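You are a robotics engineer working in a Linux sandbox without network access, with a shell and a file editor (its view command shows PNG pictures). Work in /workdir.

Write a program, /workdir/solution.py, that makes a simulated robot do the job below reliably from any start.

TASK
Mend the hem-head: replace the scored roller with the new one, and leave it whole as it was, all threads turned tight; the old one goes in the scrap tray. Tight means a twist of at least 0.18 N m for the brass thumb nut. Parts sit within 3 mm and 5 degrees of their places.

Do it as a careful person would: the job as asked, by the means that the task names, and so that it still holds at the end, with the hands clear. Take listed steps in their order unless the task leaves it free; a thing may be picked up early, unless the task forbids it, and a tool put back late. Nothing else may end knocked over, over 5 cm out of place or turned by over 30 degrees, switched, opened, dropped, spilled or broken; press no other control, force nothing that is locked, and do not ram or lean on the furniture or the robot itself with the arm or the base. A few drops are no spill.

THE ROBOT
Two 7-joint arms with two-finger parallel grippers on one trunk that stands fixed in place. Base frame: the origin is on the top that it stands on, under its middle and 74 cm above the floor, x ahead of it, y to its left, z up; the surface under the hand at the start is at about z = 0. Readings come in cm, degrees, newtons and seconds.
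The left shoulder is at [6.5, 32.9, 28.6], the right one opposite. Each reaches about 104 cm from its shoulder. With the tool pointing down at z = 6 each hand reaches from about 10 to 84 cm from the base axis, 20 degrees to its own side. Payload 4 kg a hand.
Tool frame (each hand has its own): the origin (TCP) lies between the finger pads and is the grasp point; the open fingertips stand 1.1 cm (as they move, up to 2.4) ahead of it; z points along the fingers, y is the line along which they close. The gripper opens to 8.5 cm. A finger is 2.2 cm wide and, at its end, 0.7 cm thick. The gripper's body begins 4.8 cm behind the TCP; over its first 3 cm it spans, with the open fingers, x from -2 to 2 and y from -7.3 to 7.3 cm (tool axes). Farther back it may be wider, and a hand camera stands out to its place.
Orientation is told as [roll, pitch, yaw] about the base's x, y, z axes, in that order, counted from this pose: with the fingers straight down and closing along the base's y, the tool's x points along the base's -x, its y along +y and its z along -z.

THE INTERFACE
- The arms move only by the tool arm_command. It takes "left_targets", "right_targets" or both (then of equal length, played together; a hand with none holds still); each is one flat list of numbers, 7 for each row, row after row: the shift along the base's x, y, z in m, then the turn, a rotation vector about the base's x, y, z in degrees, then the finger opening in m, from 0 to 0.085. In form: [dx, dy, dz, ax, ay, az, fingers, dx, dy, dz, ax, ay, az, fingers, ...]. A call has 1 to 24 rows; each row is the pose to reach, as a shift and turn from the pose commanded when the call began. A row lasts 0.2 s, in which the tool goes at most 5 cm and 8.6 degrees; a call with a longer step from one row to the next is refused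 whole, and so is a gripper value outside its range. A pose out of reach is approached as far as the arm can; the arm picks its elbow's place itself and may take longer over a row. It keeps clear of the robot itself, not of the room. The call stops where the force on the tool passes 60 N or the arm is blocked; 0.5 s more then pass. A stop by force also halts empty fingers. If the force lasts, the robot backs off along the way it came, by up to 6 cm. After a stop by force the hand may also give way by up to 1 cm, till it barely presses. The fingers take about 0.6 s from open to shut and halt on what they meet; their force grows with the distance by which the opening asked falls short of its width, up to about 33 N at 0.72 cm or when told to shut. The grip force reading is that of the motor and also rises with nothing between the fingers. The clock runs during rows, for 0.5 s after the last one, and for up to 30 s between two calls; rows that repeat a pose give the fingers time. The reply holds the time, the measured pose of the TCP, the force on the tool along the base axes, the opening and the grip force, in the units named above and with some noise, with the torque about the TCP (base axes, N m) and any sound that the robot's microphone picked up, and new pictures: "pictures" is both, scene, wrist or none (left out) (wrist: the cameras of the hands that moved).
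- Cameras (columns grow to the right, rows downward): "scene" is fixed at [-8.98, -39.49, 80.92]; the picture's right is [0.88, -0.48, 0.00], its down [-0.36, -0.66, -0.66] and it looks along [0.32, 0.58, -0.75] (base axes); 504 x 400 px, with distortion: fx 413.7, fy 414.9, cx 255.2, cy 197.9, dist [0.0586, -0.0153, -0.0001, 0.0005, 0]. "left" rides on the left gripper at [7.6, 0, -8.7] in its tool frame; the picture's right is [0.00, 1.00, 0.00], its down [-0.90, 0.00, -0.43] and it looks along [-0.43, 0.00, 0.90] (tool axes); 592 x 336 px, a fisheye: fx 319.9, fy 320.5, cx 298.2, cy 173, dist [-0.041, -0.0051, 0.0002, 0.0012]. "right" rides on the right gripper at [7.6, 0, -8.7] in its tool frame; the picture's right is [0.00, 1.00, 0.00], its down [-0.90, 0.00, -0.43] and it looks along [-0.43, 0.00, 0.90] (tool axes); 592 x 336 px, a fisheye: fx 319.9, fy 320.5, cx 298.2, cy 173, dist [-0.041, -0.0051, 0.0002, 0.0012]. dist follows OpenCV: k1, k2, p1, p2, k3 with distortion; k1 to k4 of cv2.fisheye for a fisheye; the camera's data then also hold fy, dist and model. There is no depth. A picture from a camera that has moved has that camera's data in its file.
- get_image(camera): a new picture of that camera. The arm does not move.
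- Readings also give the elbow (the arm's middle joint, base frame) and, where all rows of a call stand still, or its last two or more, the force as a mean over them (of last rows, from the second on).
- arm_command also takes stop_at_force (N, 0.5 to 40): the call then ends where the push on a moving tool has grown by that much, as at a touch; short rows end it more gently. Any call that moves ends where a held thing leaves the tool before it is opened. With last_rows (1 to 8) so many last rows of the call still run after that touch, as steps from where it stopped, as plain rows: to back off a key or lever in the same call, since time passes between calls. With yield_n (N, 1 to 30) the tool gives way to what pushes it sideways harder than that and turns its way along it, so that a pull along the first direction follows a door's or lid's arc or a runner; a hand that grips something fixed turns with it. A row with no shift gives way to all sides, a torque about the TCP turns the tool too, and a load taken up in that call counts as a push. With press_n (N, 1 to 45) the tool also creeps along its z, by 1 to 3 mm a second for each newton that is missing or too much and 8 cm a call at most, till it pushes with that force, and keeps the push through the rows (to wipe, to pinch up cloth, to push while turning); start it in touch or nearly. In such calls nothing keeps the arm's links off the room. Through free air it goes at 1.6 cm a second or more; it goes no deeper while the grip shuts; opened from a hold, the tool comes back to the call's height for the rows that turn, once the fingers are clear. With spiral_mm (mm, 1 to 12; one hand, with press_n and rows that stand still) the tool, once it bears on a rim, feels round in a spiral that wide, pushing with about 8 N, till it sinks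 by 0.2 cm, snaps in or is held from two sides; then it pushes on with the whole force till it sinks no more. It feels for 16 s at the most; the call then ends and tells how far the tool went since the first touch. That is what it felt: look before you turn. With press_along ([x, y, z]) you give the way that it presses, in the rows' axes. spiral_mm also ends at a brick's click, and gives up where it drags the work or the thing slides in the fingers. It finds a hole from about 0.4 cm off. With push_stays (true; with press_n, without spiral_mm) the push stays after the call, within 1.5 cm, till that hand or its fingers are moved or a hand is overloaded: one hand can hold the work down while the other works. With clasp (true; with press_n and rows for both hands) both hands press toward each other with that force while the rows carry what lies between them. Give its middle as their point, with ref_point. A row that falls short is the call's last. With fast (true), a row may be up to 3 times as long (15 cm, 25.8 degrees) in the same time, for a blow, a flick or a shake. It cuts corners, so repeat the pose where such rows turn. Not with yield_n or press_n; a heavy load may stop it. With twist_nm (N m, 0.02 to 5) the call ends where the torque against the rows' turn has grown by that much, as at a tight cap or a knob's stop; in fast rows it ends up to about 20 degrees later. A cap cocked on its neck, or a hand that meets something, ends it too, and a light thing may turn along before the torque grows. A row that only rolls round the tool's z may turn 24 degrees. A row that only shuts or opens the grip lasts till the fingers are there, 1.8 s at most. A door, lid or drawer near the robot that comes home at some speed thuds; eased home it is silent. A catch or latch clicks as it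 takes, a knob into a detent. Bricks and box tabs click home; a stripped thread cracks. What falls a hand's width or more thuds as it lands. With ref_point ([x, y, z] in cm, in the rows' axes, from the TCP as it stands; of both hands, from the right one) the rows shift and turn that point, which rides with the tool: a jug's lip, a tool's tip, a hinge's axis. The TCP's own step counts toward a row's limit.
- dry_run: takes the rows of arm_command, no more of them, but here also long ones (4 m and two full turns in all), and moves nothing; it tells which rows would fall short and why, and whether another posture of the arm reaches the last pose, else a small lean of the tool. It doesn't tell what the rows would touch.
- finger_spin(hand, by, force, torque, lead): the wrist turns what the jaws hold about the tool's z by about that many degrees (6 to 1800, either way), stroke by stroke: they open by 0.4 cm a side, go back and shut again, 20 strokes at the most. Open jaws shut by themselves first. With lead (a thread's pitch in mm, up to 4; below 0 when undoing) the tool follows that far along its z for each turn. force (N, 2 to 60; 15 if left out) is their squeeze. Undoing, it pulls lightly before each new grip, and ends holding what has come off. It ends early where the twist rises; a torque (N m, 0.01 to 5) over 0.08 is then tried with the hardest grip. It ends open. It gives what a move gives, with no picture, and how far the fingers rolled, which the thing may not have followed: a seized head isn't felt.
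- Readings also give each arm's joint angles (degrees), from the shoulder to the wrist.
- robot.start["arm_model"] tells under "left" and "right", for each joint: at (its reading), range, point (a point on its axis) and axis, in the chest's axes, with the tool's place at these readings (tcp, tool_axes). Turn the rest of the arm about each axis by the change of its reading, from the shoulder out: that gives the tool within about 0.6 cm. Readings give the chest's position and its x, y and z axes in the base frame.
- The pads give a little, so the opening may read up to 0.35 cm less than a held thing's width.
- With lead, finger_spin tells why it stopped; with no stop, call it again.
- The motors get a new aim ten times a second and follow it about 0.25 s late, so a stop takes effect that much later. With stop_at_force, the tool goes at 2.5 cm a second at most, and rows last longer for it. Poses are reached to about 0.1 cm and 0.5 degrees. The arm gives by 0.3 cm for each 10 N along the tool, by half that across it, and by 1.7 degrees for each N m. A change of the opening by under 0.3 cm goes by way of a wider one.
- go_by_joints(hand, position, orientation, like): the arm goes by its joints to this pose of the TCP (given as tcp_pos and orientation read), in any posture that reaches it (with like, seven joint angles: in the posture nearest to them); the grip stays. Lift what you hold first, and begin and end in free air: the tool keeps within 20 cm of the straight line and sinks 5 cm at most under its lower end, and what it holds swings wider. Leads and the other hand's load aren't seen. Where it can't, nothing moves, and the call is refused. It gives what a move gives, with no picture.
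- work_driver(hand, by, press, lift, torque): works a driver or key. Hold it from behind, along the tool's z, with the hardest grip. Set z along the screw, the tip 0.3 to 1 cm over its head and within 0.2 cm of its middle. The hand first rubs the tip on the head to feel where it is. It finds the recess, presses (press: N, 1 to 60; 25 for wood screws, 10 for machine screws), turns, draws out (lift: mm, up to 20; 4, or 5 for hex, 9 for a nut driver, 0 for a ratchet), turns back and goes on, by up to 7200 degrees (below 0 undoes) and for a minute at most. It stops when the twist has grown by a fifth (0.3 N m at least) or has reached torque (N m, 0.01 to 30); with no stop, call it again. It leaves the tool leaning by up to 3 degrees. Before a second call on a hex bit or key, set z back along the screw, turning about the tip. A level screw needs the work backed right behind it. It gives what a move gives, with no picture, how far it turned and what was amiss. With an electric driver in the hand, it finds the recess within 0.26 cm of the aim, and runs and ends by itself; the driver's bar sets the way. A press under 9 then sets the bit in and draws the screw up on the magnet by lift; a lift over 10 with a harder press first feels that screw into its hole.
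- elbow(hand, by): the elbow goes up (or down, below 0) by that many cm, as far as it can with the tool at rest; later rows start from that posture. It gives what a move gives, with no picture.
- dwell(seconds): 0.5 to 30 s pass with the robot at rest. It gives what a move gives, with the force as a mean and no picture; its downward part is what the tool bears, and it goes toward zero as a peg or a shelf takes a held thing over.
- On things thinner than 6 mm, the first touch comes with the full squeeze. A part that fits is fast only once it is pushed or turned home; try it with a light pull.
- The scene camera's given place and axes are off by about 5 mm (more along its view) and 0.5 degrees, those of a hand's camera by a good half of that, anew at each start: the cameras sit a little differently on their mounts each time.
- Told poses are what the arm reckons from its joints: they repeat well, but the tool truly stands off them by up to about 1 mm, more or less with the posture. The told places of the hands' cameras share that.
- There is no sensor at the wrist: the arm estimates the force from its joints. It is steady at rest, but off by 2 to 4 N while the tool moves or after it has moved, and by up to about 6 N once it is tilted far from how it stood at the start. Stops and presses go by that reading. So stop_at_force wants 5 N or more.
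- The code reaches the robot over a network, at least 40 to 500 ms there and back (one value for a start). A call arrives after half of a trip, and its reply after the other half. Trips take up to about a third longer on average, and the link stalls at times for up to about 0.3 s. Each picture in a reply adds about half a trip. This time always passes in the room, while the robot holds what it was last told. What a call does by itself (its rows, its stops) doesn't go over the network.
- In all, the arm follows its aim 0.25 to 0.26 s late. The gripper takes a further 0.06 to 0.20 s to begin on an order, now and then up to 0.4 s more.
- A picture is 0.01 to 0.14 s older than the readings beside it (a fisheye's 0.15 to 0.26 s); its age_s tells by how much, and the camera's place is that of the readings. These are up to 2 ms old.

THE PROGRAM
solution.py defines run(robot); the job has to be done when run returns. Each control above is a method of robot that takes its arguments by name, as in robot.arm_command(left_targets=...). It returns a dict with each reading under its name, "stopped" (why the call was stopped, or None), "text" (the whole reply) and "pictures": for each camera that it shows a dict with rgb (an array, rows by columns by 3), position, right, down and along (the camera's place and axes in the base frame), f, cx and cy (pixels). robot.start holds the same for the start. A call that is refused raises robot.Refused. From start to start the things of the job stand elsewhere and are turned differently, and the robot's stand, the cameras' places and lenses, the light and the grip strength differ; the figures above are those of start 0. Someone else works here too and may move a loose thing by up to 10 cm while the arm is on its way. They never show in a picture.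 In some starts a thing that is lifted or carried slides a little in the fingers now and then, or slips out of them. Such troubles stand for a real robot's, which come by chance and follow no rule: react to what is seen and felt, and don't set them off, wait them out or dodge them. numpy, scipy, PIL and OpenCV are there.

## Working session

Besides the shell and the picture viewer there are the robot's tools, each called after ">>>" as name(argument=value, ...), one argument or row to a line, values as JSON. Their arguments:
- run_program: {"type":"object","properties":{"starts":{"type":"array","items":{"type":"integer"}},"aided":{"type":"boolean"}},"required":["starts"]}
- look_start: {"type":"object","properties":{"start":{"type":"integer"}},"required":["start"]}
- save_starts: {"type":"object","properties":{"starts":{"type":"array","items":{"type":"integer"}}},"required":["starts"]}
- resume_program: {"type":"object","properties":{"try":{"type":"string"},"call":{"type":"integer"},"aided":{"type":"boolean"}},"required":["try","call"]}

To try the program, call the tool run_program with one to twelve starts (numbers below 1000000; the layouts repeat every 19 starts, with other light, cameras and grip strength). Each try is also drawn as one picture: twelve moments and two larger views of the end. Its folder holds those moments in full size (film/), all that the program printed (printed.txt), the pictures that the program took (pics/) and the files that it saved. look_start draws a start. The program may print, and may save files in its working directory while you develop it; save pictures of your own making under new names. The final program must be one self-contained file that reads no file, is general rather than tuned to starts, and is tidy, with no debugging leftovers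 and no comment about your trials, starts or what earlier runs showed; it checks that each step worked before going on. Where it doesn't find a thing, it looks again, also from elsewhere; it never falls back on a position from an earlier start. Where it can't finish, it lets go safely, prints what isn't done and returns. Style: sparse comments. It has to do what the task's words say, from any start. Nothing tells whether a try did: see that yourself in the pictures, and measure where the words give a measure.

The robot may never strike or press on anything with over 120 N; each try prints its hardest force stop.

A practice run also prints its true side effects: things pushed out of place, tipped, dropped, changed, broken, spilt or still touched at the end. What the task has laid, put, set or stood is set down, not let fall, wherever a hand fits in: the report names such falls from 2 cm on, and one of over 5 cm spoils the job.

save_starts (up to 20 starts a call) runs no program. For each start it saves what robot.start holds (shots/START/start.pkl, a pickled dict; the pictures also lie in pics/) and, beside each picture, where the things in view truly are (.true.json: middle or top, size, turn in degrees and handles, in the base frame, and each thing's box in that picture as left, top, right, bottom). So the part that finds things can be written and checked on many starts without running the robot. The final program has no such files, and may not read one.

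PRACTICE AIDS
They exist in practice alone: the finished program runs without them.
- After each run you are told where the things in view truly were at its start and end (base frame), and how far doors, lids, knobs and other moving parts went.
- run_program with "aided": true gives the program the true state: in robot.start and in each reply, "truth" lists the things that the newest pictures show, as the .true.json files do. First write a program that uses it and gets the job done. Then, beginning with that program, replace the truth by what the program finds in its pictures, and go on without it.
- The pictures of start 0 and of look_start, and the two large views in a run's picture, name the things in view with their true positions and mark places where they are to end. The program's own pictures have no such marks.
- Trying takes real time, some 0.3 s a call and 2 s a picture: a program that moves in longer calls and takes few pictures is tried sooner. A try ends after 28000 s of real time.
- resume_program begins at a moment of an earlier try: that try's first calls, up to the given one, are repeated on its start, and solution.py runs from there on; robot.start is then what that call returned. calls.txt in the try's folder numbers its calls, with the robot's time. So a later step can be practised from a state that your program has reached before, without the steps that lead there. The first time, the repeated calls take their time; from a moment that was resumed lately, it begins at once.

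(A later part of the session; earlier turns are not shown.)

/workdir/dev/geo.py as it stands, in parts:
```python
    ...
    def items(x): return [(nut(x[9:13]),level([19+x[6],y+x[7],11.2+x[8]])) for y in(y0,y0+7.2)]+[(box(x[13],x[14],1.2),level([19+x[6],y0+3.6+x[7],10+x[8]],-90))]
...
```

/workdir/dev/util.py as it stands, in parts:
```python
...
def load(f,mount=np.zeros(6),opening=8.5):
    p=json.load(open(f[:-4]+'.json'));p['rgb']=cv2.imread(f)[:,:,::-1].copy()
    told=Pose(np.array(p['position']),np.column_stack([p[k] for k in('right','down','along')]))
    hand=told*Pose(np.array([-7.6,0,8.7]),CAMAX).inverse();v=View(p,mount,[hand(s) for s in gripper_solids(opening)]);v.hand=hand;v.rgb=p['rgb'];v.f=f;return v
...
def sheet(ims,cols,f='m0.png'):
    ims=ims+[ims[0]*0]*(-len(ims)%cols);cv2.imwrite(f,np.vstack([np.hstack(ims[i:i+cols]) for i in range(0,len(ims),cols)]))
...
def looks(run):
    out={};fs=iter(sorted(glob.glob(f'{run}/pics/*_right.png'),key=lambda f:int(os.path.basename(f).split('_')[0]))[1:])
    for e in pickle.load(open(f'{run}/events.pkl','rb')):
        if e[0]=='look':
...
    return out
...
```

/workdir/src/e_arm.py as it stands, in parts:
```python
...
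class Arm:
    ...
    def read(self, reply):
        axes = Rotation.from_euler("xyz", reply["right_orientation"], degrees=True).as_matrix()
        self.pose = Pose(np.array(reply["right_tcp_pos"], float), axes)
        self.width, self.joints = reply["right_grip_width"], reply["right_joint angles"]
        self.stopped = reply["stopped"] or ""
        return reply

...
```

```bash
cd /workdir && cat src/c_vision.py src/d_bench.py
```

```text
# ---------------------------------------------------------------- vision

def sample(image, pixels):
    flat = pixels.reshape(-1, 2)
    padded = np.resize(flat, (len(flat) // 512 + 1, 512, 2)).astype(np.float32)
    values = cv2.remap(image, padded, None, cv2.INTER_LINEAR, borderMode=cv2.BORDER_REPLICATE)
    return values.reshape(-1, *image.shape[2:])[:len(flat)].reshape(pixels.shape[:-1] + image.shape[2:])


def is_colour(tint, colour):
    return length((tint - colour[:2]) / colour[2:]) < 1


class View:
    """A picture of the hand's fisheye camera. `mount` corrects the camera's told pose."""

    def __init__(self, picture, mount, hidden_by=()):
        self.told = Pose(np.array(picture["position"], float),
                         np.column_stack([picture[k] for k in ("right", "down", "along")]))
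        self.camera = self.told.nudged(mount)
        self.focal = np.array([picture["f"], picture["fy"]])
        self.centre = np.array([picture["cx"], picture["cy"]])
        self.lens = np.r_[np.array(picture["dist"])[::-1], 1.0]
        self.image = cv2.GaussianBlur(picture["rgb"].astype(np.float32), (0, 0), 0.8) + 12
        self.open = np.zeros(self.image.shape[:2], np.float32)
        self.open[4:-4, 12:-12] = 1
        for solid in hidden_by:
            self.hide(solid)

    def hide(self, solid):
        outline = cv2.convexHull(np.round(self.project(solid)).astype(np.int32))
        cv2.fillConvexPoly(self.open, outline, 0)
        cv2.polylines(self.open, [outline], True, 0, 5)

    def project(self, points):
        local = (points - self.camera.place) @ self.camera.axes
        radius = np.maximum(length(local[..., :2]), 1e-9)
        angle = np.minimum(np.arctan2(radius, local[..., 2]), 1.5)
        scale = angle * np.polyval(self.lens, angle ** 2) / radius
        return local[..., :2] * scale[..., None] * self.focal + self.centre

    def shows(self, points):
        return sample(self.open, self.project(points)) > 0.5

    def tint(self, points):
        return np.log(sample(self.image, self.project(points))) @ OPPONENT[:, 1:]

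    def edges(self, model, pose):
        """The model's visible samples: points, normals in the picture, and weights that favour outlines."""
        points = pose(model[:, 0])
        sight = (self.camera.place - points) @ pose.axes
        facing = np.einsum("nkj,nj->nk", model[:, 2:], sight) > 0
        keep = facing.any(axis=1) & self.shows(points)
        along = self.project(points + 0.01 * model[:, 1] @ pose.axes.T) - self.project(points)
        normals = along[:, ::-1] * [1, -1] / np.maximum(length(along), 1e-9)[:, None]
        return model[keep, 0], normals[keep], np.where(facing.all(axis=1), 0.5, 1.0)[keep]

    def match(self, model, pose, reach):
        """Pairs each visible sample with the best edge within `reach` pixels along its normal."""
        points, normals, weights = self.edges(model, pose)
        pixels = self.project(pose(points))
        offsets = np.arange(-reach - 1, reach + 1.01, 0.25)
        line = pixels[:, None] + offsets[:, None] * normals[:, None]
        side = normals[:, None, ::-1] * [1, -1]
        profile = sum(sample(self.image, line + s * side) for s in (-1.2, 0, 1.2))
        profile = profile / profile.mean(axis=1, keepdims=True) @ OPPONENT * [1, 1.5, 1.5]
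        slope = length(profile[:, 4:] - profile[:, :-4])
        middle, offsets = slope[:, 2:-2], offsets[4:-4]
        peak = middle >= ndimage.maximum_filter1d(slope, 5, axis=1)[:, 2:-2]
        merit = middle * peak * np.exp(-0.7 * (offsets / reach) ** 2)
        weights = weights * np.clip((merit.max(axis=1) - 0.02) / 0.05, 0, 1)
        return points, normals, pixels + offsets[merit.argmax(axis=1), None] * normals, weights

    def misses(self, matches, pose):
        points, normals, targets, _ = matches
        return np.sum((self.project(pose(points)) - targets) * normals, axis=1)

    def residuals(self, matches, pose, reach):
        miss = self.misses(matches, pose) * 3 / reach
        return matches[3] * np.sign(miss) * np.sqrt(np.log1p(miss ** 2))


def support(views, model, pose):
    """The share of the visible model that lies on edges of the pictures."""
    found = total = 0.0
    for view in views:
        matches = view.match(model, pose, 3)
        found += np.sum(matches[3] * np.exp(-0.5 * view.misses(matches, pose) ** 2))
        total += view.edges(model, pose)[2].sum()
    return found / max(total, 45)


def fit(views, model, pose, freedom, reaches=(6, 4, 2, 2)):
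    """Refines a pose on the pictures' edges; `freedom` is its likely error in shifts and turns."""
    basis = np.diag(np.array(freedom, float))[:, np.array(freedom) > 0]
    step = np.zeros(basis.shape[1])

    def errors(trial, found, reach):
        moved = pose.nudged(basis @ trial)
        return np.concatenate([trial] + [v.residuals(m, moved, reach) for v, m in zip(views, found)])

    for reach in reaches:
        found = [view.match(model, pose.nudged(basis @ step), reach) for view in views]
        step = least_squares(errors, step, method="lm", ftol=1e-4, args=(found, reach)).x
    pose = pose.nudged(basis @ step)
    return support(views, model, pose), pose


def calibrate(views, model, pose):
    """Fits the camera's mount together with the place of a fixed model that was seen from all round."""
    spread = np.array([0.3, 0.3, 0.3, 0.3, 0.3, 0.3, 1, 1, 0.01, 0.01, 0.01, 5])
    step = np.zeros(12)

    def apply(trial):
        for view in views:
            view.camera = view.told.nudged((trial * spread)[:6])
        return pose.nudged((trial * spread)[6:])

    def errors(trial, found, reach):
        moved = apply(trial)
        return np.concatenate([trial] + [v.residuals(m, moved, reach) for v, m in zip(views, found)])

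    for reach in (20, 14, 10, 7, 5, 3, 2, 2):
        moved = apply(step)
        found = [view.match(model, moved, reach) for view in views]
        step = least_squares(errors, step, method="lm", ftol=1e-5, args=(found, reach)).x
    moved = apply(step)
    return support(views, model, moved), moved, (step * spread)[:6]


def plane(low, high, pitch, z):
    x, y = np.meshgrid(np.arange(low[0], high[0], pitch), np.arange(low[1], high[1], pitch), indexing="ij")
    return np.dstack([x, y, np.full(x.shape, float(z))])


def footprint(part, pose, points, margin=0.0):
    local = level(pose(part.height / 2 * UP), pose.yaw).inverse()(points)
    if part.round:
        return length(local[..., :2]) < part.width / 2 + margin
    return np.all(np.abs(local[..., :2]) < np.array(part.size[:2]) / 2 + margin, axis=-1)


def patches(share, seen, points, part, count):
    """The level poses at which a map of colour shares best matches the part's footprint."""
    pitch = points[1, 0, 0] - points[0, 0, 0]
    half = pitch * np.ceil((length(np.array(part.size[:2])) / 2 + 2) / pitch)
    kernel = plane((-half, -half), (half + pitch / 2, half + pitch / 2), pitch, 0)

    def mean_in(mask):
        weights = (mask / mask.sum()).astype(np.float32)
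        found, shown = (cv2.filter2D(m.astype(np.float32), -1, weights, borderType=cv2.BORDER_CONSTANT)
                        for m in (share, seen))
        return found / np.maximum(shown, 0.6)

    yaws = [0] if part.round else range(0, 180, 5)
    scores = []
    for yaw in yaws:
        inside, near, around = (footprint(part, level((0, 0, 0), yaw), kernel, m) for m in (0, 0.2, 1.4))
        scores.append(mean_in(inside) - mean_in(around & ~near))
    best, which = np.max(scores, axis=0), np.argmax(scores, axis=0)
    peaks = np.argwhere((best == ndimage.maximum_filter(best, int(2.5 / pitch))) & (best > 0.2))
    peaks = sorted(map(tuple, peaks), key=lambda peak: -best[peak])[:count]
    return [(best[peak], level(points[peak], yaws[which[peak]])) for peak in peaks]


# ---------------------------------------------------------------- the bench

class Bench:
    """What is known of the table: its colour, its bare areas, the head and the loose parts."""
    LOW, HIGH, CELL = np.array([-12.0, -52.0]), np.array([66.0, 64.0]), 0.5
    # In the head's frame, whose x runs from the shaft to the post: from, to, half width, top.
    HEAD = ((-6.5, 31.5, 6.5, PLATE_TOP), (-2.5, 18, 2.2, 4.6), (10.5, 18, 2.0, 9.5),
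            (17, 28, 4.5, 11.0), (27.5, 31, 5.5, 12.5))

    def __init__(self, parts):
        self.parts, self.tray = parts, parts[0]
        self.cells = plane(self.LOW, self.HIGH, self.CELL, 0)
        self.bare = np.zeros(self.cells.shape[:2], bool)
        self.leaflet = np.zeros(self.cells.shape[:2])
        self.table_tint = np.zeros(2)
        self.head = None

    def lookup(self, grid, points):
        index = np.round((np.asarray(points)[..., :2] - self.LOW) / self.CELL).astype(int)
        index = np.clip(index, 0, np.array(grid.shape) - 1)
        return grid[index[..., 0], index[..., 1]]

    def distance(self, mask):
        return ndimage.distance_transform_edt(~mask) * self.CELL

    def learn_tint(self, views):
        points = plane((12, -40), (40, 5), 1, 0)
        tints = np.concatenate([view.tint(points)[view.shows(points)] for view in views])
        self.table_tint = np.median(tints, axis=0)
        for _ in range(3):
            self.table_tint = np.median(tints[is_colour(tints - self.table_tint, TABLE)], axis=0)

    def share(self, views, points, colour):
        """For each point, the share of the views showing it in which it has this colour, and whether any does."""
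        hits = shown = 0
        for view in views:
            seen, tint = view.shows(points), view.tint(points) - self.table_tint
            hits = hits + (seen & is_colour(tint, colour) & ~is_colour(tint, GREEN))
            shown = shown + seen
        return hits / np.maximum(shown, 1), shown > 0

    def observe(self, views, near=0, span=np.inf):
        share, seen = self.share(views, self.cells, TABLE)
        seen &= length((self.cells - near)[..., :2]) < span
        self.bare[seen] = share[seen] > 0.3
        self.bare = ndimage.median_filter(self.bare, 3)

    def map_leaflet(self, views):
        """Large covered or unseen areas beyond the head count as a board that leans away from the robot."""
        covered = (self.share(views, self.cells, TABLE)[0] < 0.9) & (self.cells[..., 0] > self.head.place[0] + 7.5)
        if self.tray.pose:
            covered &= ~footprint(self.tray, self.tray.pose, self.cells, 2)
        covered = ndimage.binary_fill_holes(covered)
        covered &= self.distance(self.distance(~covered) > 4.5) < 9
        depth = self.CELL * ndimage.maximum_filter1d(np.cumsum(covered, axis=0), 21, axis=1)
        self.leaflet = np.minimum(2.9 * depth, 27) * covered

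    def fixed_heights(self):
        local = self.head.inverse()(self.cells)
        heights = np.zeros(self.bare.shape)
        for start, end, half, top in self.HEAD:
            heights[(local[..., 0] > start) & (local[..., 0] < end) & (np.abs(local[..., 1]) < half)] = top
        return heights

    def floor(self, place):
        """The height of the surface on which a loose part would lie here."""
        if self.tray.pose and footprint(self.tray, self.tray.pose, place, -1):
            return 0.4
        return self.lookup(self.fixed_heights(), place)

    def heights(self, without=None):
        """A map of how high things reach."""
        heights = self.fixed_heights()
        unknown = ~self.bare & (self.distance(heights > 0) > 1)
        for part in self.parts:
            if part.pose:
                unknown &= ~footprint(part, part.pose, self.cells, 2)
        layers = [heights, 3.0 * unknown, self.leaflet]
        for part in self.parts:
            if part.pose and part is not without:
                covered = footprint(part, part.pose, self.cells)
                if part is self.tray:
                    covered &= ~footprint(part, part.pose, self.cells, -0.7)
                layers.append(covered * part.pose(part.edges[:, 0])[:, 2].max())
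        posts = [(self.head((x, 0, 0)), 1.0, STUD_TOP) for x in (0, STUD_GAP)] + [(np.zeros(3), 5.5, 14)]
        layers += [top * (length((self.cells - place)[..., :2]) < radius) for place, radius, top in posts]
        return np.max(layers, axis=0)

    def clearances(self, states, opening, without=None):
        """For each state, how far the hand stays sideways from anything as high as itself."""
        heights = self.heights(without)
        points = np.array([hand_pose(state)(hand_points(opening)) for state in states])
        tiers = np.array([0.05, PLATE_TOP + 0.05, 2.2, 3.2, 4.7, 6, 7.5, 9, 11.1, 13.2, 16, 20])
        tier = np.maximum(np.searchsorted(tiers, points[..., 2]) - 1, 0)
        gaps = np.zeros(tier.shape)
        for k in np.unique(tier):
            solid = heights > tiers[k]
            gaps[tier == k] = self.lookup(self.distance(solid) - self.distance(~solid), points[tier == k])
        return gaps.min(axis=1)

    def roomiest(self, states, opening, without=None):
        awkward = np.abs(np.array(states)[:, 5] - EASY_YAW) / 150
        return states[np.argmax(np.minimum(self.clearances(states, opening, without), 2.5) - awkward)]

    def route(self, start, goal, points, without=None):
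        """States from start to goal that keep the given points of the hand just above whatever is below them."""
        heights = ndimage.maximum_filter(self.heights(without), 7)
        count = int(max(length((goal - start)[:2]) / 3, length((goal - start)[3:]) / 8)) + 2
        states = np.linspace(start, goal, count)
        lowest = min(start[2], goal[2])
        for state in states:
            offsets = hand_pose(state)(points) - state[2] * UP
            wrist = hand_pose(state)(WRIST_RISE * UP) - state[2] * UP - SHOULDER
            unfolded = np.sqrt(max(FOLDED ** 2 - length(wrist[:2]) ** 2, 0)) - wrist[2]
            clear = np.max(np.maximum(self.lookup(heights, offsets), 2.4) + 1.5 - offsets[:, 2])
            state[2] = max(lowest, unfolded, clear)
        ramp = 3.0 * np.abs(np.subtract.outer(np.arange(count), np.arange(count)))
        states[:, 2] = np.max(ndimage.maximum_filter1d(states[:, 2], 3) - ramp, axis=1)
        return [*states, goal]

    def room_for(self, part):
        """A map of how much room is to spare round a part that is laid down."""
        heights = self.heights(part)
        reach = length((self.cells - SHOULDER)[..., :2])
        return np.min([self.distance(~self.bare | (heights > 0)) - part.length / 2 - 3,
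                       self.distance(heights > 5) - 10, reach - 25, 62 - reach,
                       self.cells[..., 0] - 12], axis=0)

    def free_spot(self, part):
        room = self.room_for(part)
        cost = length(self.cells - self.head.place) - 5 * np.minimum(room, 1.5) + 1000 * (room < 0)
        if cost.min() > 500:
            raise Setback(f"there is no room to lay the {part.name} down")
        return self.cells[np.unravel_index(cost.argmin(), cost.shape)]

    def find_head(self, views, bridge, model):
        """The bridge under two brass nuts; the shaft is at the end away from the red spring."""
        points = plane(self.LOW, self.HIGH, 0.25, bridge.seat + bridge.height)
        found = []
        for _, guess in patches(*self.share(views, points, BLUE), points, bridge, 4):
            for shift in np.arange(-3, 3.1, 0.25):
                for yaw in np.r_[-10:11:5, 170:191:5]:
                    head = level(at_height(guess((shift, 0, 0)), 0), guess.yaw + yaw) * level((-STUD_GAP / 2, 0, 0))
                    nuts = [self.share(views, head(ring(1.1, 13, (0, 1), (0, 1), x=x)[:, 0]), BRASS)[0].mean()
                            for x in (0, STUD_GAP)]
                    spring = self.share(views, head(plane((13, -1), (17, 1), 0.25, 8)), RED)[0].mean()
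                    if min(nuts) > 0.3 and spring > 0.1:
                        found.append((sum(nuts) + spring, head))
        if not found:
            return None
        return fit(views, model, max(found, key=lambda f: f[0])[1], (1, 1, 0, 0, 0, 10))[1]

    def find(self, views, part, near=None):
        """The best match of a loose part, lying flat, as (support, pose)."""
        low, high = (self.LOW, self.HIGH) if near is None else (near - 16, near + 16)
        points = plane(low, high, 0.2, part.height * 0.8)
        others = [p for p in self.parts if p.pose and p not in (part, self.tray) and not p.on_head]
        found = [(0.0, None)]
        for score, guess in patches(*self.share(views, points, part.colour), points, part, 6):
            if part is not self.tray and any(length((p.pose.place - guess.place)[:2]) < 1.5 for p in others):
                continue
            guess.place[2] = 0 if part is self.tray else self.floor(guess.place)
            if guess.place[2] <= PLATE_TOP and self.lookup(self.leaflet, guess.place) < 15:
                quality, pose = fit(views, part.edges, guess, (1, 1, 0, 0, 0, 0 if part.round else 10), (9, 6, 4, 2, 2))
                found.append((quality * min(1, score / 0.4), pose))
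        return max(found, key=lambda f: f[0])
```

```bash
cd /workdir && cat src/e_arm.py src/z_dev.py dev/build.sh dev/util.py dev/ed.py
```

```text
# ---------------------------------------------------------------- the arm

def between(start, goal, step=4.5, degrees=8.2):
    count = int(max(length((goal - start)[:3]) / step, length((goal - start)[3:]) / degrees)) + 1
    return list(np.linspace(start, goal, count + 1)[1:])


class Arm:
    """The right arm. `state` follows the pose that it is told to hold, `pose` is the measured one."""

    def __init__(self, robot):
        self.robot = robot
        self.read(robot.start)
        self.state, self.opening = hand_state(self.pose), WIDE

    def read(self, reply):
        axes = Rotation.from_euler("xyz", reply["right_orientation"], degrees=True).as_matrix()
        self.pose = Pose(np.array(reply["right_tcp_pos"], float), axes)
        self.width, self.joints = reply["right_grip_width"], reply["right_joint angles"]
        self.stopped = reply["stopped"] or ""
        return reply

    def call(self, control, **arguments):
        try:
            return self.read(control(**arguments))
        except self.robot.Refused as refusal:
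            raise Setback(f"a move was refused: {refusal}") from None

    def adopt(self, gain):
        self.state = self.state + gain * (hand_state(self.pose) - self.state)

    def play(self, states, opening=None, **options):
        """One call through these states. Returns whether the stop that was asked for ended it."""
        gripping = self.opening == 0 and self.width > 0.5 and not opening
        self.opening = self.opening if opening is None else opening
        start, targets = hand_pose(self.state), []
        for pose in map(hand_pose, states):
            spin = Rotation.from_matrix(pose.axes @ start.axes.T).as_rotvec(degrees=True)
            targets += [*(pose.place - start.place) / 100, *spin, self.opening / 100]
        reply = self.call(self.robot.arm_command, right_targets=[float(t) for t in targets], **options)

        short = "out of reach" in reply["text"]
        if self.stopped or short:
            path = np.concatenate([np.linspace(a, b, 60) for a, b in zip([self.state, *states], states)])
            states = [path[length((path - hand_state(self.pose)) / SLACK).argmin()]]
        self.state = np.array(states[-1], float)
        self.adopt(np.abs(hand_state(self.pose) - self.state) > SLACK)
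        if "press_n" in options:
            self.adopt(np.array(["spiral_mm" in options] * 2 + [1, 0, 0, 0]))

        if gripping and self.width < 0.5:
            raise Setback("the part left the fingers")
        if short:
            raise Setback("a pose is out of reach")
        if self.stopped and not options:
            raise Setback(self.stopped)
        return bool(self.stopped)

    def glide(self, states, opening=None, **options):
        return any(self.play(states[k:k + 21], opening, **options) for k in range(0, len(states), 21))

    def follow(self, waypoints, opening=None):
        """Moves through free air."""
        self.glide([s for a, b in zip([self.state, *waypoints], waypoints) for s in between(a, b)], opening)
        self.adopt(0.25)

    def feel(self, z, step, force=6):
        """Moves straight up or down to this height. Returns whether it met something."""
        return self.glide(between(self.state, raised(self.state, z - self.state[2]), step), stop_at_force=force)

    def tug(self):
        """Pulls lightly on what the fingers hold and comes back. Returns whether it rose."""
        state, before = self.state, self.pose.place[2]
        self.feel(before + 0.45, 0.12)
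        rose = self.pose.place[2] > before + 0.25
        self.play([state])
        return rose

    def grip(self, opening):
        self.play([self.state], opening)

    def roll(self, yaw, opening, goal, **options):
        """Sets the fingers, rolls the hand to this yaw and ends at the goal's place."""
        states = [self.state, *between(self.state, np.r_[self.state[:5], yaw], degrees=22), np.r_[goal[:5], yaw]]
        return self.play(states, opening, **options)

    def twist(self, torque):
        """Turns what is between the fingers clockwise. Returns whether that took this torque."""
        self.call(self.robot.finger_spin, hand="right", by=40, lead=10 * PITCH, force=30, torque=torque)
        self.adopt(1)
        self.opening = self.width
        return "torque asked for" in self.stopped

    def ease_elbow(self, beyond=28):
        if abs(self.joints[2]) > beyond:
            self.call(self.robot.elbow, hand="right", by=20)

    def picture(self):
        self.call(self.robot.dwell, seconds=0.5)
        return self.robot.get_image(camera="right")["pictures"]["right"]


def stow_left_hand(robot):
    """Moves the left hand up and out to its own side."""
    shift = np.r_[LEFT_REST - robot.start["left_tcp_pos"], 0, 0, 0]
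    rise = raised(np.zeros(6), max(shift[2], 0))
    rows = between(np.zeros(6), rise) + between(rise, shift)
    robot.arm_command(left_targets=[float(v) for row in rows for v in (*row / 100, WIDE / 100)])




# ================= DEV ONLY
import pickle as _pk, traceback as _tb, time as _time
_LOG = open('log.txt', 'w')
_EV = []
np.set_printoptions(precision=2, suppress=True, linewidth=200)
def _log(*a): print(*a, file=_LOG, flush=True)
_NAMES = {'scrap tray': 'scrap tray', 'scored roller': 'scored roller', 'new roller': 'new roller', 'spacer': 'bronze spacer', 'bevelled roller': 'bevelled pre-hem roller', 'bridge': 'blue bearing bridge', 'shaft nut': 'brass thumb nut', 'post nut': 'brass thumb nut'}
class _Robot:
    def __init__(s, r): s.r = r; s.start = r.start; s.Refused = r.Refused; s.n = 0; s.t = 0; s.truth = []; s.last = r.start
    def __getattr__(s, name):
        def f(**kw):
            s.n += 1
            o = getattr(s.r, name)(**kw)
            s.t = o.get('time_s', s.t)
            if name == 'get_image': s.truth = o.get('truth', []); s.pic = s.n
            else:
                s.last = o
                extra = [l[:170] for l in o['text'].split('\n') if not l.startswith(('left_', 'chest', 'right_', 'time_s', 'mean force', 'right joints allow', 'head pan', 'left joints allow')) and 'changed by as much' not in l and name != 'elbow']
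                opts = {k: v for k, v in kw.items() if 'targets' not in k and k != 'hand'}
                _log('      .', s.n, name[:5], opts or '', s.t, o['right_tcp_pos'], o['right_orientation'], 'F', o['right_ft_force'], o['right_wrist_torque'][2], 'w', o['right_grip_width'], o['right_grip_force'], 'j', np.round(o['right_joint angles']).astype(int).tolist(), 'STOP' if o['stopped'] else '')
                if extra: _log('    !', s.n, ' | '.join(extra))
            return o
        return f
def _truth(part, pose):
    c = pose(part.height / 2 * UP)
    ts = [t for t in _R.truth if t['name'] == _NAMES[part.name] and 'centre' in t]
    if not ts: return ''
    t = min(ts, key=lambda t: length(c - t['centre']))
    return f"err {c - t['centre']} true {t['centre']} tilt {t['tilt']} yaw {t['yaw']}"
def _desc(p): return f"{p.place} {Rotation.from_matrix(p.axes).as_euler('xyz', degrees=True).round(1)}"
def _wrap(cls, name, after=None, before=None):
    g = getattr(cls, name)
    def f(s, *a, **k):
        if before: before(s, name, *a)
        r = g(s, *a, **k)
        if after: after(s, r, *a)
        return r
    setattr(cls, name, f)
def _snap(job):
    return dict(mount=job.mount, held=job.held and job.held.name, grasp=job.grasp and (job.grasp.place, job.grasp.axes), state=job.arm.state, opening=job.arm.opening, width=job.arm.width, hand=(job.arm.pose.place, job.arm.pose.axes),
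                poses={p.name: p.pose and (p.pose.place.copy(), p.pose.axes) for p in job.parts}, homes={p.name: p.home and (p.home.place.copy(), p.home.axes) for p in job.parts}, head=job.bench.head and (job.bench.head.place, job.bench.head.axes), tint=job.bench.table_tint, bare=np.packbits(job.bench.bare), leaflet=job.bench.leaflet.astype(np.float16))
def _step(s, name, *a):
    _log('==', name, *[p.name for p in a if isinstance(p, Part)], 'call', _R.n, 't', _R.t)
    _EV.append(('step', _R.n, name, _snap(s)))
for _n in ('survey', 'lay_aside', 'scrap', 'refit', 'recover', 'search', 'retire', 'tighten', 'fasten'):
    if hasattr(Job, _n): _wrap(Job, _n, before=_step)
_wrap(Job, 'look', lambda s, r: _EV.append(('look', _R.n, _R.truth, _snap(s))))
_wrap(Job, 'survey', lambda s, r: _log('  head', _desc(s.bench.head), 'mount', s.mount))
_wrap(Job, 'regard', lambda s, r, *a: s.held and _log('  regard', _R.pic, r if r is None else np.round(r, 2), _desc(s.grasp), _truth(s.held, s.arm.pose * s.grasp)))
_wrap(Job, 'confirm', lambda s, r, p: _log('  confirm', _R.pic, np.round(r or 0, 2), _desc(p.pose), _truth(p, p.pose)))
_wrap(Job, 'seated', lambda s, r, p: _log('  tight', _R.pic, r, _desc(p.pose), _truth(p, p.pose)))
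_wrap(Job, 'lower', lambda s, r, *a: _log('  lower gap %.2f' % r))
_wrap(Bench, 'find', lambda s, r, v, part, *a: _log('  find', _R.pic, part.name, round(r[0], 2), *((_desc(r[1]), _truth(part, r[1])) if r[1] else ())))
_run = run
def run(robot):
    global _R
    _R = _Robot(robot)
    try: _run(_R)
    except Exception: _log(_tb.format_exc()); print(_tb.format_exc()[-400:])
    finally:
        _pk.dump(_EV, open('events.pkl', 'wb')); print('calls', _R.n, 't', _R.t, 'cpu', round(_time.process_time()))
#!/bin/sh
cd /workdir
if [ "$1" = final ]; then cat src/[a-y]_*.py > solution.py; else cat src/[a-y]_*.py src/z_dev.py "$@" > solution.py; fi
python3 -m py_compile solution.py && wc -l solution.py
import json,glob,os,sys,pickle
for _f in sorted(glob.glob('/workdir/src/[a-y]_*.py')): exec(compile(open(_f).read(),_f,'exec'))
CAMAX=np.array([[0,1,0],[.9026,0,.4305],[.4305,0,-.9026]]).T
def load(f,mount=np.zeros(6),opening=8.5):
    p=json.load(open(f[:-4]+'.json'));p['rgb']=cv2.imread(f)[:,:,::-1].copy()
    told=Pose(np.array(p['position']),np.column_stack([p[k] for k in('right','down','along')]))
    hand=told*Pose(np.array([-7.6,0,8.7]),CAMAX).inverse();v=View(p,mount,[hand(s) for s in gripper_solids(opening)]);v.hand=hand;v.rgb=p['rgb'];v.f=f;return v
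def crop(v,model,pose,txt='',S=300):
    pts,n,w=v.edges(model,pose);px=v.project(pose(pts));al=v.project(pose(model[:,0]))
    c=(al.max(0)+al.min(0))/2;h=max((al.max(0)-al.min(0)).max()*.7,20);k=S/2/h
    M=np.array([[k,0,S/2-k*c[0]],[0,k,S/2-k*c[1]]]);i=cv2.warpAffine(v.rgb[:,:,::-1],M,(S,S),flags=cv2.INTER_CUBIC)
    for q in px@M[:,:2].T+M[:,2]: cv2.circle(i,tuple(np.round(q).astype(int)),1,(0,255,0),-1)
    i=i[::-1,::-1].copy()
    for j,t in enumerate(txt.split('\n')): cv2.putText(i,t,(3,12+13*j),0,.42,(255,255,0),1)
    return i
def sheet(ims,cols,f='m0.png'):
    ims=ims+[ims[0]*0]*(-len(ims)%cols);cv2.imwrite(f,np.vstack([np.hstack(ims[i:i+cols]) for i in range(0,len(ims),cols)]))
np.set_printoptions(precision=3,suppress=True,linewidth=170)
def solve(obs,x0,sig,reaches=(12,8,5,3,2,2)):
    x=x0.copy()
    for reach in reaches:
        ms=[]
        for v,m,p in obs(x):
            mt=v.match(m,p,reach);idx=[np.argmin(length(m[:,0]-q)) for q in mt[0]];ms.append((idx,mt))
        def err(x): return np.concatenate([(x-x0)/sig]+[v.residuals((m[i,0],*mt[1:]),p,reach/3) for (v,m,p),(i,mt) in zip(obs(x),ms)])
        x=least_squares(err,x,method='lm',xtol=1e-5,ftol=1e-5).x
    return x
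def looks(run):
    out={};fs=iter(sorted(glob.glob(f'{run}/pics/*_right.png'),key=lambda f:int(os.path.basename(f).split('_')[0]))[1:])
    for e in pickle.load(open(f'{run}/events.pkl','rb')):
        if e[0]=='look':
            s=e[3];f=next(fs);p=json.load(open(f[:-4]+'.json'));p['rgb']=cv2.imread(f)[:,:,::-1].copy()
            hand=Pose(*s['hand']);v=View(p,s['mount'],[hand(x) for x in gripper_solids(s['width'])]);v.hand=hand;v.rgb=p['rgb'];v.s=s;v.truth=e[2];v.n=e[1];v.f=f;v.run=run;out[e[1]]=v
    return out
def bench_of(v):
    parts=make_parts();b=Bench(parts);s=v.s
    for p in parts: p.pose=s['poses'][p.name] and Pose(*s['poses'][p.name])
    b.head=Pose(*s['head']);b.table_tint=s['tint'];b.bare=np.unpackbits(s['bare'])[:b.bare.size].reshape(b.bare.shape)>0;b.leaflet=s['leaflet'].astype(float)
    return b,{p.name:p for p in parts}
def desc(p): return f"{p.place.round(2)} {Rotation.from_matrix(p.axes).as_euler('xyz', degrees=True).round(1)}"
def sub(p,*pairs):
    p='/workdir/src/'+p;s=open(p).read()
    for a,b in pairs:
        if isinstance(a,tuple):
            i=s.index(a[0]);j=s.index(a[1],i+1) if a[1] else len(s);s=s[:i]+b+s[j:]
        else:
            assert a in s,a;s=s.replace(a,b)
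    open(p,'w').write(s)
```

```bash
cd /workdir && cat src/f_job.py; cat dev/rep.py
```

```text
# ---------------------------------------------------------------- the job

class Job:
    def __init__(self, robot):
        self.arm = Arm(robot)
        self.parts = make_parts()
        self.tray, self.scored, self.new, self.spacer, self.bevel, self.bridge, *self.nuts = self.parts
        self.bench = Bench(self.parts)
        self.mount = np.zeros(6)
        self.lost = None
        self.held = self.grasp = None   # the part in the fingers and its pose in the hand's frame

    # looking

    def look(self):
        picture = self.arm.picture()
        return View(picture, self.mount, [self.arm.pose(solid) for solid in gripper_solids(self.arm.width)])

    def look_past(self):
        """A view of the bench, without what the hand holds."""
        view = self.look()
        if self.held:
            view.hide((self.arm.pose * self.grasp)(self.held.edges[:, 0]))
        return view

    def look_from(self, place, yaw):
        self.travel(upright(np.array(place, float), yaw), None if self.held else WIDE)
        return self.look_past()

    def survey(self):
        bench = self.bench
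        model = np.concatenate([part.edges + np.outer([1, 0, 0, 0], [part.station, 0, part.seat])
                                for part in (self.bridge, *self.nuts)])
        views = []
        for x, y, yaw in OUTLOOKS:
            above = raised(self.arm.state, max(HIGH - self.arm.state[2], 0))
            self.arm.follow([above, upright(np.array([x, y, HIGH]), yaw)], WIDE)
            views.append(self.look())
            if len(views) >= 4:
                bench.learn_tint(views)
                bench.head = next(filter(None, (bench.find_head([v], self.bridge, model) for v in views[::-1])), None)
                if bench.head:
                    break
        else:
            raise Setback("the hem-head was not found")

        close = []
        for z, yaw in ((22, -180), (17, -225), (17, -170), (17, -115), (17, -62)):
            self.arm.follow([upright(bench.head((STUD_GAP / 2, 0, z)), yaw)])
            if not close:
                self.arm.ease_elbow()
            close.append(self.look())
        quality, head, mount = calibrate(close, model, bench.head)
        if quality < 0.4:
            raise Setback("the hem-head was not seen clearly")
        bench.head, self.mount = head, mount
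        for view in views:
            view.camera = view.told.nudged(mount)
        for part in self.parts[1:]:
            part.home = head * level((part.station, 0, part.seat))
            part.pose = None if part is self.new else part.home
        bench.observe(views)
        self.spot(self.tray, views)
        bench.map_leaflet(views)
        self.spot(self.new, views)
        for part in (self.tray, self.new):
            if not part.pose:
                self.search(part)

    def spot(self, part, views, near=None):
        quality, pose = self.bench.find(views, part, near)
        if quality > 0.4:
            part.pose = pose
        return quality > 0.4

    def search(self, part):
        """Looks round the place where a thing was last seen, then over the whole table."""
        if part.pose:
            last = part.pose.place
            views = [self.look_from(at_height(last, 20), yaw) for yaw in (-75, -160, -245)]
            if self.spot(part, views, last):
                return
        for x, y, yaw in OUTLOOKS:
            if self.spot(part, [self.look_from((x, y, HIGH), yaw)]):
                return
        raise Setback(f"the {part.name} was not found")

    def confirm(self, part):
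        """Checks that a part is where it is thought to be, and refines that."""
        quality, pose = fit([self.look()], part.edges, part.pose, (0.3, 0.3, 0, 0, 0, 0 if part.round else 2))
        if quality < 0.35:
            self.lost = part
            raise Setback(f"the {part.name} is not where it should be")
        part.pose = pose
        return quality

    def regard(self):
        """Measures how the held part sits in the fingers."""
        view, part = self.look(), self.held
        freedom = (0.3, 0.1, 0.2, 0.3, 5, 0 if part.round else 0.5)
        quality, pose = fit([view], part.edges, self.arm.pose * self.grasp, freedom)
        if quality < 0.6:
            for x, z, pitch in product((-0.6, 0, 0.6), (0, -0.5), (-15, 0, 15)):
                guess = (self.arm.pose * self.grasp).nudged((x, 0, z, 0, pitch, 0))
                quality, pose = max((quality, pose), fit([view], part.edges, guess, freedom, (10, 6, 4, 2, 2)), key=first)
        self.grasp = self.arm.pose.inverse() * pose
        return quality

    # moving

    def travel(self, goal, opening=None):
        points = hand_points(max(self.arm.width, opening or 0))
        if self.held:
            points = np.concatenate([points, self.grasp(self.held.edges[::3, 0])])
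        self.arm.follow(self.bench.route(self.arm.state, goal, points, self.held), opening)
        self.arm.ease_elbow()

    def head_yaw(self, part):
        """The hand's yaw for work on the head, with the camera clear of the post."""
        return EASY_YAW if part.round else EASY_YAW + wrap(part.home.yaw - EASY_YAW, 180)

    def grasp_state(self, part):
        place = part.pose((part.grip + fingertip(part.width)) * UP)
        if part.on_head:
            return upright(place, self.head_yaw(part))
        yaws = YAWS if part.round else [EASY_YAW + wrap(part.pose.yaw - EASY_YAW, 180)]
        return self.bench.roomiest([upright(place, yaw) for yaw in yaws], part.width + PLAY, part)

    def holding_at(self, place, yaw):
        """The state that has the held part stand level with its foot at this place."""
        state = hand_state(level(place, yaw) * self.grasp.inverse())
        return state + upright(state[:3], 0) * [0, 0, 0, 1, 1, 0]

    def hover(self, part):
        """Goes above a loose part until it is seen there."""
        for _ in range(5):
            expected = part.pose.place
            self.travel(raised(self.grasp_state(part), HOVER), WIDE)
            view = self.look()
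            if not self.spot(part, [view], expected):
                self.search(part)
            elif length(part.pose.place - expected) < 1.5:
                self.bench.observe([view], part.pose.place, 9)
                return
        raise Setback(f"the {part.name} does not stay in view")

    def lower(self, z):
        """Lowers the hand until it is stopped, expected at this height. Returns how far above it that was."""
        arm = self.arm
        for _ in range(4):
            before = arm.state[2]
            if not (before > z + 0.8 and arm.feel(z + 0.5, 0.4)) and not arm.feel(z - 0.6, 0.15):
                break
            if arm.state[2] < z + 0.2 or arm.state[2] > before - 0.15:
                break
        return arm.pose.place[2] - z

    def seize(self, part):
        """Closes the fingers on a part, wherever it is."""
        if not part.on_head:
            self.hover(part)
        state = self.grasp_state(part)
        self.travel(raised(state, part.height + 1), part.width + PLAY)
        if self.arm.feel(state[2], 0.45, 8) and self.arm.feel(state[2], 0.2, 8):
            raise Setback(f"the fingers do not get round the {part.name}")
        untouched = part.pose is part.home
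        self.confirm(part)
        if untouched:
            part.home = part.pose
        self.arm.grip(0)
        if abs(self.arm.width - part.width) > 0.25:
            raise Setback(f"the fingers did not close on the {part.name}")

    def take(self, part):
        if self.held is part:
            return
        self.seize(part)
        if part.threaded and part.on_head:
            self.unscrew(part)
        offset = self.arm.pose.inverse()(part.pose.place) * [1, 0, 1]
        self.held, self.grasp = part, level(offset)
        if part.on_head:
            free = STUD_TOP + 0.5 - offset[2]
            if self.arm.feel(free, 0.45, 10) and self.arm.feel(free, 0.2, 14):
                raise Setback(f"the {part.name} does not come off")

    def release(self, z):
        part, pose = self.held, self.arm.pose * self.grasp
        part.pose = level(at_height(pose.place, z), pose.yaw)
        self.held = None
        self.arm.grip(part.width + PLAY)
        self.arm.follow([raised(self.arm.state, part.height + 1)])
        self.confirm(part)

    # threads

    def stroke(self, nut, way, **options):
        """Takes a new grip on a nut and turns it, counterclockwise for way 1. Returns whether it was stopped."""
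        arm, rise = self.arm, way * PITCH * STROKE / 360
        arm.roll(EASY_YAW - way * STROKE / 2, nut.width + 0.9, self.grasp_state(nut))
        nut.pose = nut.home * level(np.clip(nut.pose.place[2] + rise - nut.seat, 0, THREAD) * UP)
        return arm.roll(EASY_YAW + way * STROKE / 2, 0, self.grasp_state(nut), **options)

    def unscrew(self, nut):
        for _ in range(STROKES):
            self.stroke(nut, 1)
            if nut.pose.place[2] > nut.seat + THREAD - 0.01 and self.arm.tug():
                return
        raise Setback(f"the {nut.name} does not come off its thread")

    def start_thread(self, nut):
        for _ in range(6):
            self.stroke(nut, -1, press_n=4, twist_nm=0.3)
            if not self.arm.tug():
                return
            nut.pose = nut.home * level(THREAD * UP)
        raise Setback(f"the {nut.name} does not catch its thread")

    def twist(self, nut, torque):
        self.arm.roll(EASY_YAW, nut.width + PLAY, self.grasp_state(nut))
        return self.arm.twist(torque)

    def seated(self, nut):
        view = self.look()
        guesses = [nut.home * level(z * UP) for z in np.linspace(0, THREAD, 4)]
        nut.pose = max((fit([view], nut.edges, guess, (0.03, 0.03, 0.3, 0, 0, 0)) for guess in guesses), key=first)[1]
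        return nut.pose.place[2] < nut.seat + 0.2

    def fasten(self, nut):
        self.seize(nut)
        self.start_thread(nut)
        for _ in range(STROKES):
            snug = self.stroke(nut, -1, twist_nm=SNUG) and self.twist(nut, SNUG)
            if snug and any(self.twist(nut, torque) for torque in TWISTS) and self.seated(nut):
                return self.arm.follow([raised(self.arm.state, nut.height + 1)])
        raise Setback(f"the {nut.name} does not get tight")

    # steps

    def lay_aside(self, part):
        bench = self.bench
        self.take(part)
        for _ in range(5):
            spot = bench.free_spot(part)
            state = bench.roomiest([self.holding_at(spot, yaw) for yaw in YAWS], part.width + PLAY, part)
            self.travel(raised(state, HOVER))
            bench.observe([self.look_past()], spot, part.length / 2 + 3)
            if bench.lookup(bench.room_for(part), spot) > -1.2:
                break
        self.regard()
        state = self.holding_at(spot, state[5])
        self.travel(raised(state, 3))
        if abs(self.lower(state[2])) > 0.5:
            raise Setback(f"the {part.name} did not come to stand on the table")
        self.release(0)

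    def scrap(self, part):
        self.take(part)
        tray = self.tray
        for _ in range(5):
            expected = tray.pose.place
            states = [self.holding_at(tray.pose(0.4 * UP), yaw) for yaw in YAWS]
            state = self.bench.roomiest(states, part.width + PLAY, part)
            self.travel(raised(state, HOVER + 2))
            if not self.spot(tray, [self.look_past()], expected):
                self.search(tray)
            elif length(tray.pose.place - expected) < 0.6:
                break
        self.travel(raised(state, 4))
        if self.lower(state[2]) > 1.4:
            raise Setback(f"the {part.name} did not reach the floor of the tray")
        self.release(0.4)
        self.new.home = part.home

    def refit(self, part):
        self.take(part)
        arm, yaw = self.arm, self.head_yaw(part)
        seat = part.home(part.threaded * THREAD * UP)
        self.travel(self.holding_at(at_height(seat, STUD_TOP + 1.5), yaw))
        self.regard()
        arm.follow([self.holding_at(at_height(seat, STUD_TOP + 0.6), yaw)])
        down = self.holding_at(seat, yaw)[2]
        gap = self.lower(down)
        for _ in range(2):
            if gap > 0.25:
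                arm.play([arm.state] * 2, press_n=6, spiral_mm=3)
                gap = self.lower(down)
        if abs(gap) > 0.25:
            raise Setback(f"the {part.name} did not go down to its seat")
        self.release(seat[2])

    def recover(self):
        if self.held and self.arm.width < self.held.width - 0.5:
            self.lost, self.held = self.held, None
            self.lost.pose = level(at_height(self.arm.pose.place, 0))
        if not self.held:
            self.arm.grip(min(self.arm.width + PLAY, WIDE))
        self.arm.follow([raised(self.arm.state, 3)])
        if self.lost:
            self.search(self.lost)
            self.lost = None

    def attempt(self, step, *arguments):
        for tries_left in range(TRIES - 1, -1, -1):
            try:
                return step(*arguments)
            except Setback as setback:
                if not tries_left:
                    raise
                print(f"Trying again: {setback}.")
                self.recover()

    def retire(self):
        self.travel(upright(np.array([*OUTLOOKS[1][:2], HIGH]), EASY_YAW), WIDE)


def run(robot):
    job = Job(robot)
    stow_left_hand(robot)
    kept = [job.spacer, job.bevel, job.bridge, *job.nuts]
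    try:
        job.attempt(job.survey)
        for part in kept[::-1]:
            job.attempt(job.lay_aside, part)
        job.attempt(job.scrap, job.scored)
        for part in (job.new, *kept):
            job.attempt(job.refit, part)
            if part.threaded:
                job.attempt(job.fasten, part)
    except Setback as setback:
        print(f"Not done: {setback}.")
        return
    job.retire()
import sys,glob,re
import numpy as np,os
MAX=int(os.environ.get("MAX",8))
for r in [r for a in sys.argv[1:] for r in sorted(glob.glob(a),key=lambda r:(r[:8],int(r.split('start')[1])))]:
    L=open(r+'/log.txt').read().split('\n');print('##',r)
    step="";N=0
    for l in L:
        w=l.split()
        if not w or w[0]=='.':continue
        if w[0]=='==':
            step=' '.join(w[1:-4])
            if w[1] not in('recover','search','right','regrasp'):continue
        if w[0]=='head':continue
        if w[0]=='lower' and (abs(float(w[2]))<.2 or 'scrap' in step and 0<float(w[2])<1):continue
        if w[0]=='!' and ('torque grew' in l or 'torque asked' in l):continue
        if w[0] in('regard','confirm','find','tight'):
            q=1 if w[0]=='tight' and w[2]=='True' else 0 if w[0]=='tight' else float(l.split('[')[0].split()[-1])
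            m=re.search(r'err \[([^\]]*)\]',l);e=np.abs(np.array(m[1].split(),float)).max() if m else 0
            m=re.search(r'tilt (\d+)',l);t=int(m[1]) if m else 0
            g=np.array(l.split('[')[1].split(']')[0].split(),float) if '[' in l else [0]
            if q>.5 and e<(.45 if 'tray' in l or 'scrap' in step else .21) and t<3 and not(w[0]=='regard' and abs(g[0])>.2):continue
        N+=1
        if N<=MAX:print(" ",step[:16],'|',l.strip()[:170])
```

```bash
cd /workdir && cat > /tmp/a.py <<'E'
exec(open('dev/util.py').read())
L=looks('runs/014_start12')
print([ (n,v.hand.place.round(0).tolist()) for n,v in L.items() if 225<n<275])
ks=[n for n in L if n>227][:3]+list(L)[:3]
sheet([L[k].rgb[::-1,::-1,::-1].copy() for k in ks],2)
s=pickle.load(open(sorted(glob.glob('shots/*/start.pkl'))[0],'rb'))
m=s['arm_model']['right'];print(m if not isinstance(m,dict) else {k:(v if k!='joints' else [(j['at'],j['range']) for j in v]) for k,v in m.items()})
print([ {k:t[k] for k in t if k!='box'} for t in L[list(L)[1]].truth][:12])
E
python3 /tmp/a.py | cut -c1-2500
```

```text
[(232, [19.0, 16.0, 20.0]), (235, [19.0, 16.0, 20.0]), (238, [19.0, 16.0, 20.0]), (243, [28.0, 10.0, 33.0]), (248, [11.0, -12.0, 9.0]), (253, [11.0, -12.0, 3.0]), (260, [19.0, 16.0, 20.0]), (263, [19.0, 16.0, 20.0]), (267, [19.0, 16.0, 20.0]), (270, [16.0, 4.0, 9.0]), (274, [16.0, 4.0, 3.0])]
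{'at': [40.2, 12.57, 0.31, 78.96, -0.19, 88.45, 140.13], 'range': [[-175.0, 175.0], [-126.0, 126.0], [-175.0, 175.0], [2.0, 145.0], [-175.0, 175.0], [-117.0, 117.0], [-175.0, 175.0]], 'point': [[6.0, -33.0, -12.83], [6.35, -33.41, 0.0], [10.26, -30.94, 20.54], [13.35, -27.5, 41.07], [28.92, -13.64, 40.51], [37.03, -6.84, 40.23], [37.0, -6.79, 23.48]], 'axis': [[0.0, 0.0, 1.0], [-0.6455, 0.7638, 0.0], [-0.1663, -0.1405, -0.976], [-0.6415, 0.7672, -0.0012], [-0.7669, -0.6412, 0.0268], [-0.6414, 0.7672, 0.0022], [0.0012, -0.0018, 1.0]], 'slides': [False, False, False, False, False, False, False], 'tcp': [36.99, -6.77, 9.28], 'tool_axes': [[-1.0, -0.0005, 0.0012], [-0.0005, 1.0, 0.0018], [-0.0012, 0.0018, -1.0]]}
[{'name': 'new roller', 'centre': [15.4, 6.2, 1.0], 'size': [5.6, 5.5, 2.0], 'yaw': -122.0, 'tilt': 0, 'foot_top_z': [0.0, 2.0]}, {'name': 'bevelled pre-hem roller', 'centre': [19.0, 16.0, 9.0], 'size': [5.0, 4.9, 1.8], 'yaw': -90.0, 'tilt': 0, 'foot_top_z': [8.1, 9.9]}, {'name': 'blue bearing bridge', 'centre': [19.0, 19.6, 10.6], 'size': [10.4, 3.0, 1.2], 'yaw': -90.0, 'tilt': 0, 'foot_top_z': [10.0, 11.2]}, {'name': 'brass thumb nut', 'centre': [19.0, 16.0, 12.1], 'size': [3.0, 3.0, 1.8], 'yaw': -90.0, 'tilt': 0, 'foot_top_z': [11.2, 13.0]}, {'name': 'brass thumb nut', 'centre': [19.0, 23.2, 12.1], 'size': [3.0, 3.0, 1.8], 'yaw': -90.0, 'tilt': 0, 'foot_top_z': [11.2, 13.0]}, {'name': 'scored roller', 'centre': [19.0, 16.0, 5.9], 'size': [5.6, 5.5, 2.0], 'yaw': -90.0, 'tilt': 0, 'foot_top_z': [4.9, 6.9]}, {'name': 'scrap tray', 'top': [20.2, -11.7, 0.4], 'size': [12.0, 10.0], 'yaw': -116.0}, {'name': 'scrap tray', 'centre': [20.2, -11.7, 1.4], 'size': [13.0, 11.0, 2.8], 'yaw': -116.0, 'tilt': 0, 'foot_top_z': [0.0, 2.8]}, {'name': 'leaflet', 'centre': [51.6, 16.2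, 13.3], 'size': [42.0, 19.3, 26.5], 'yaw': -89.0, 'tilt': 0, 'foot_top_z': [0.0, 26.5]}]
```

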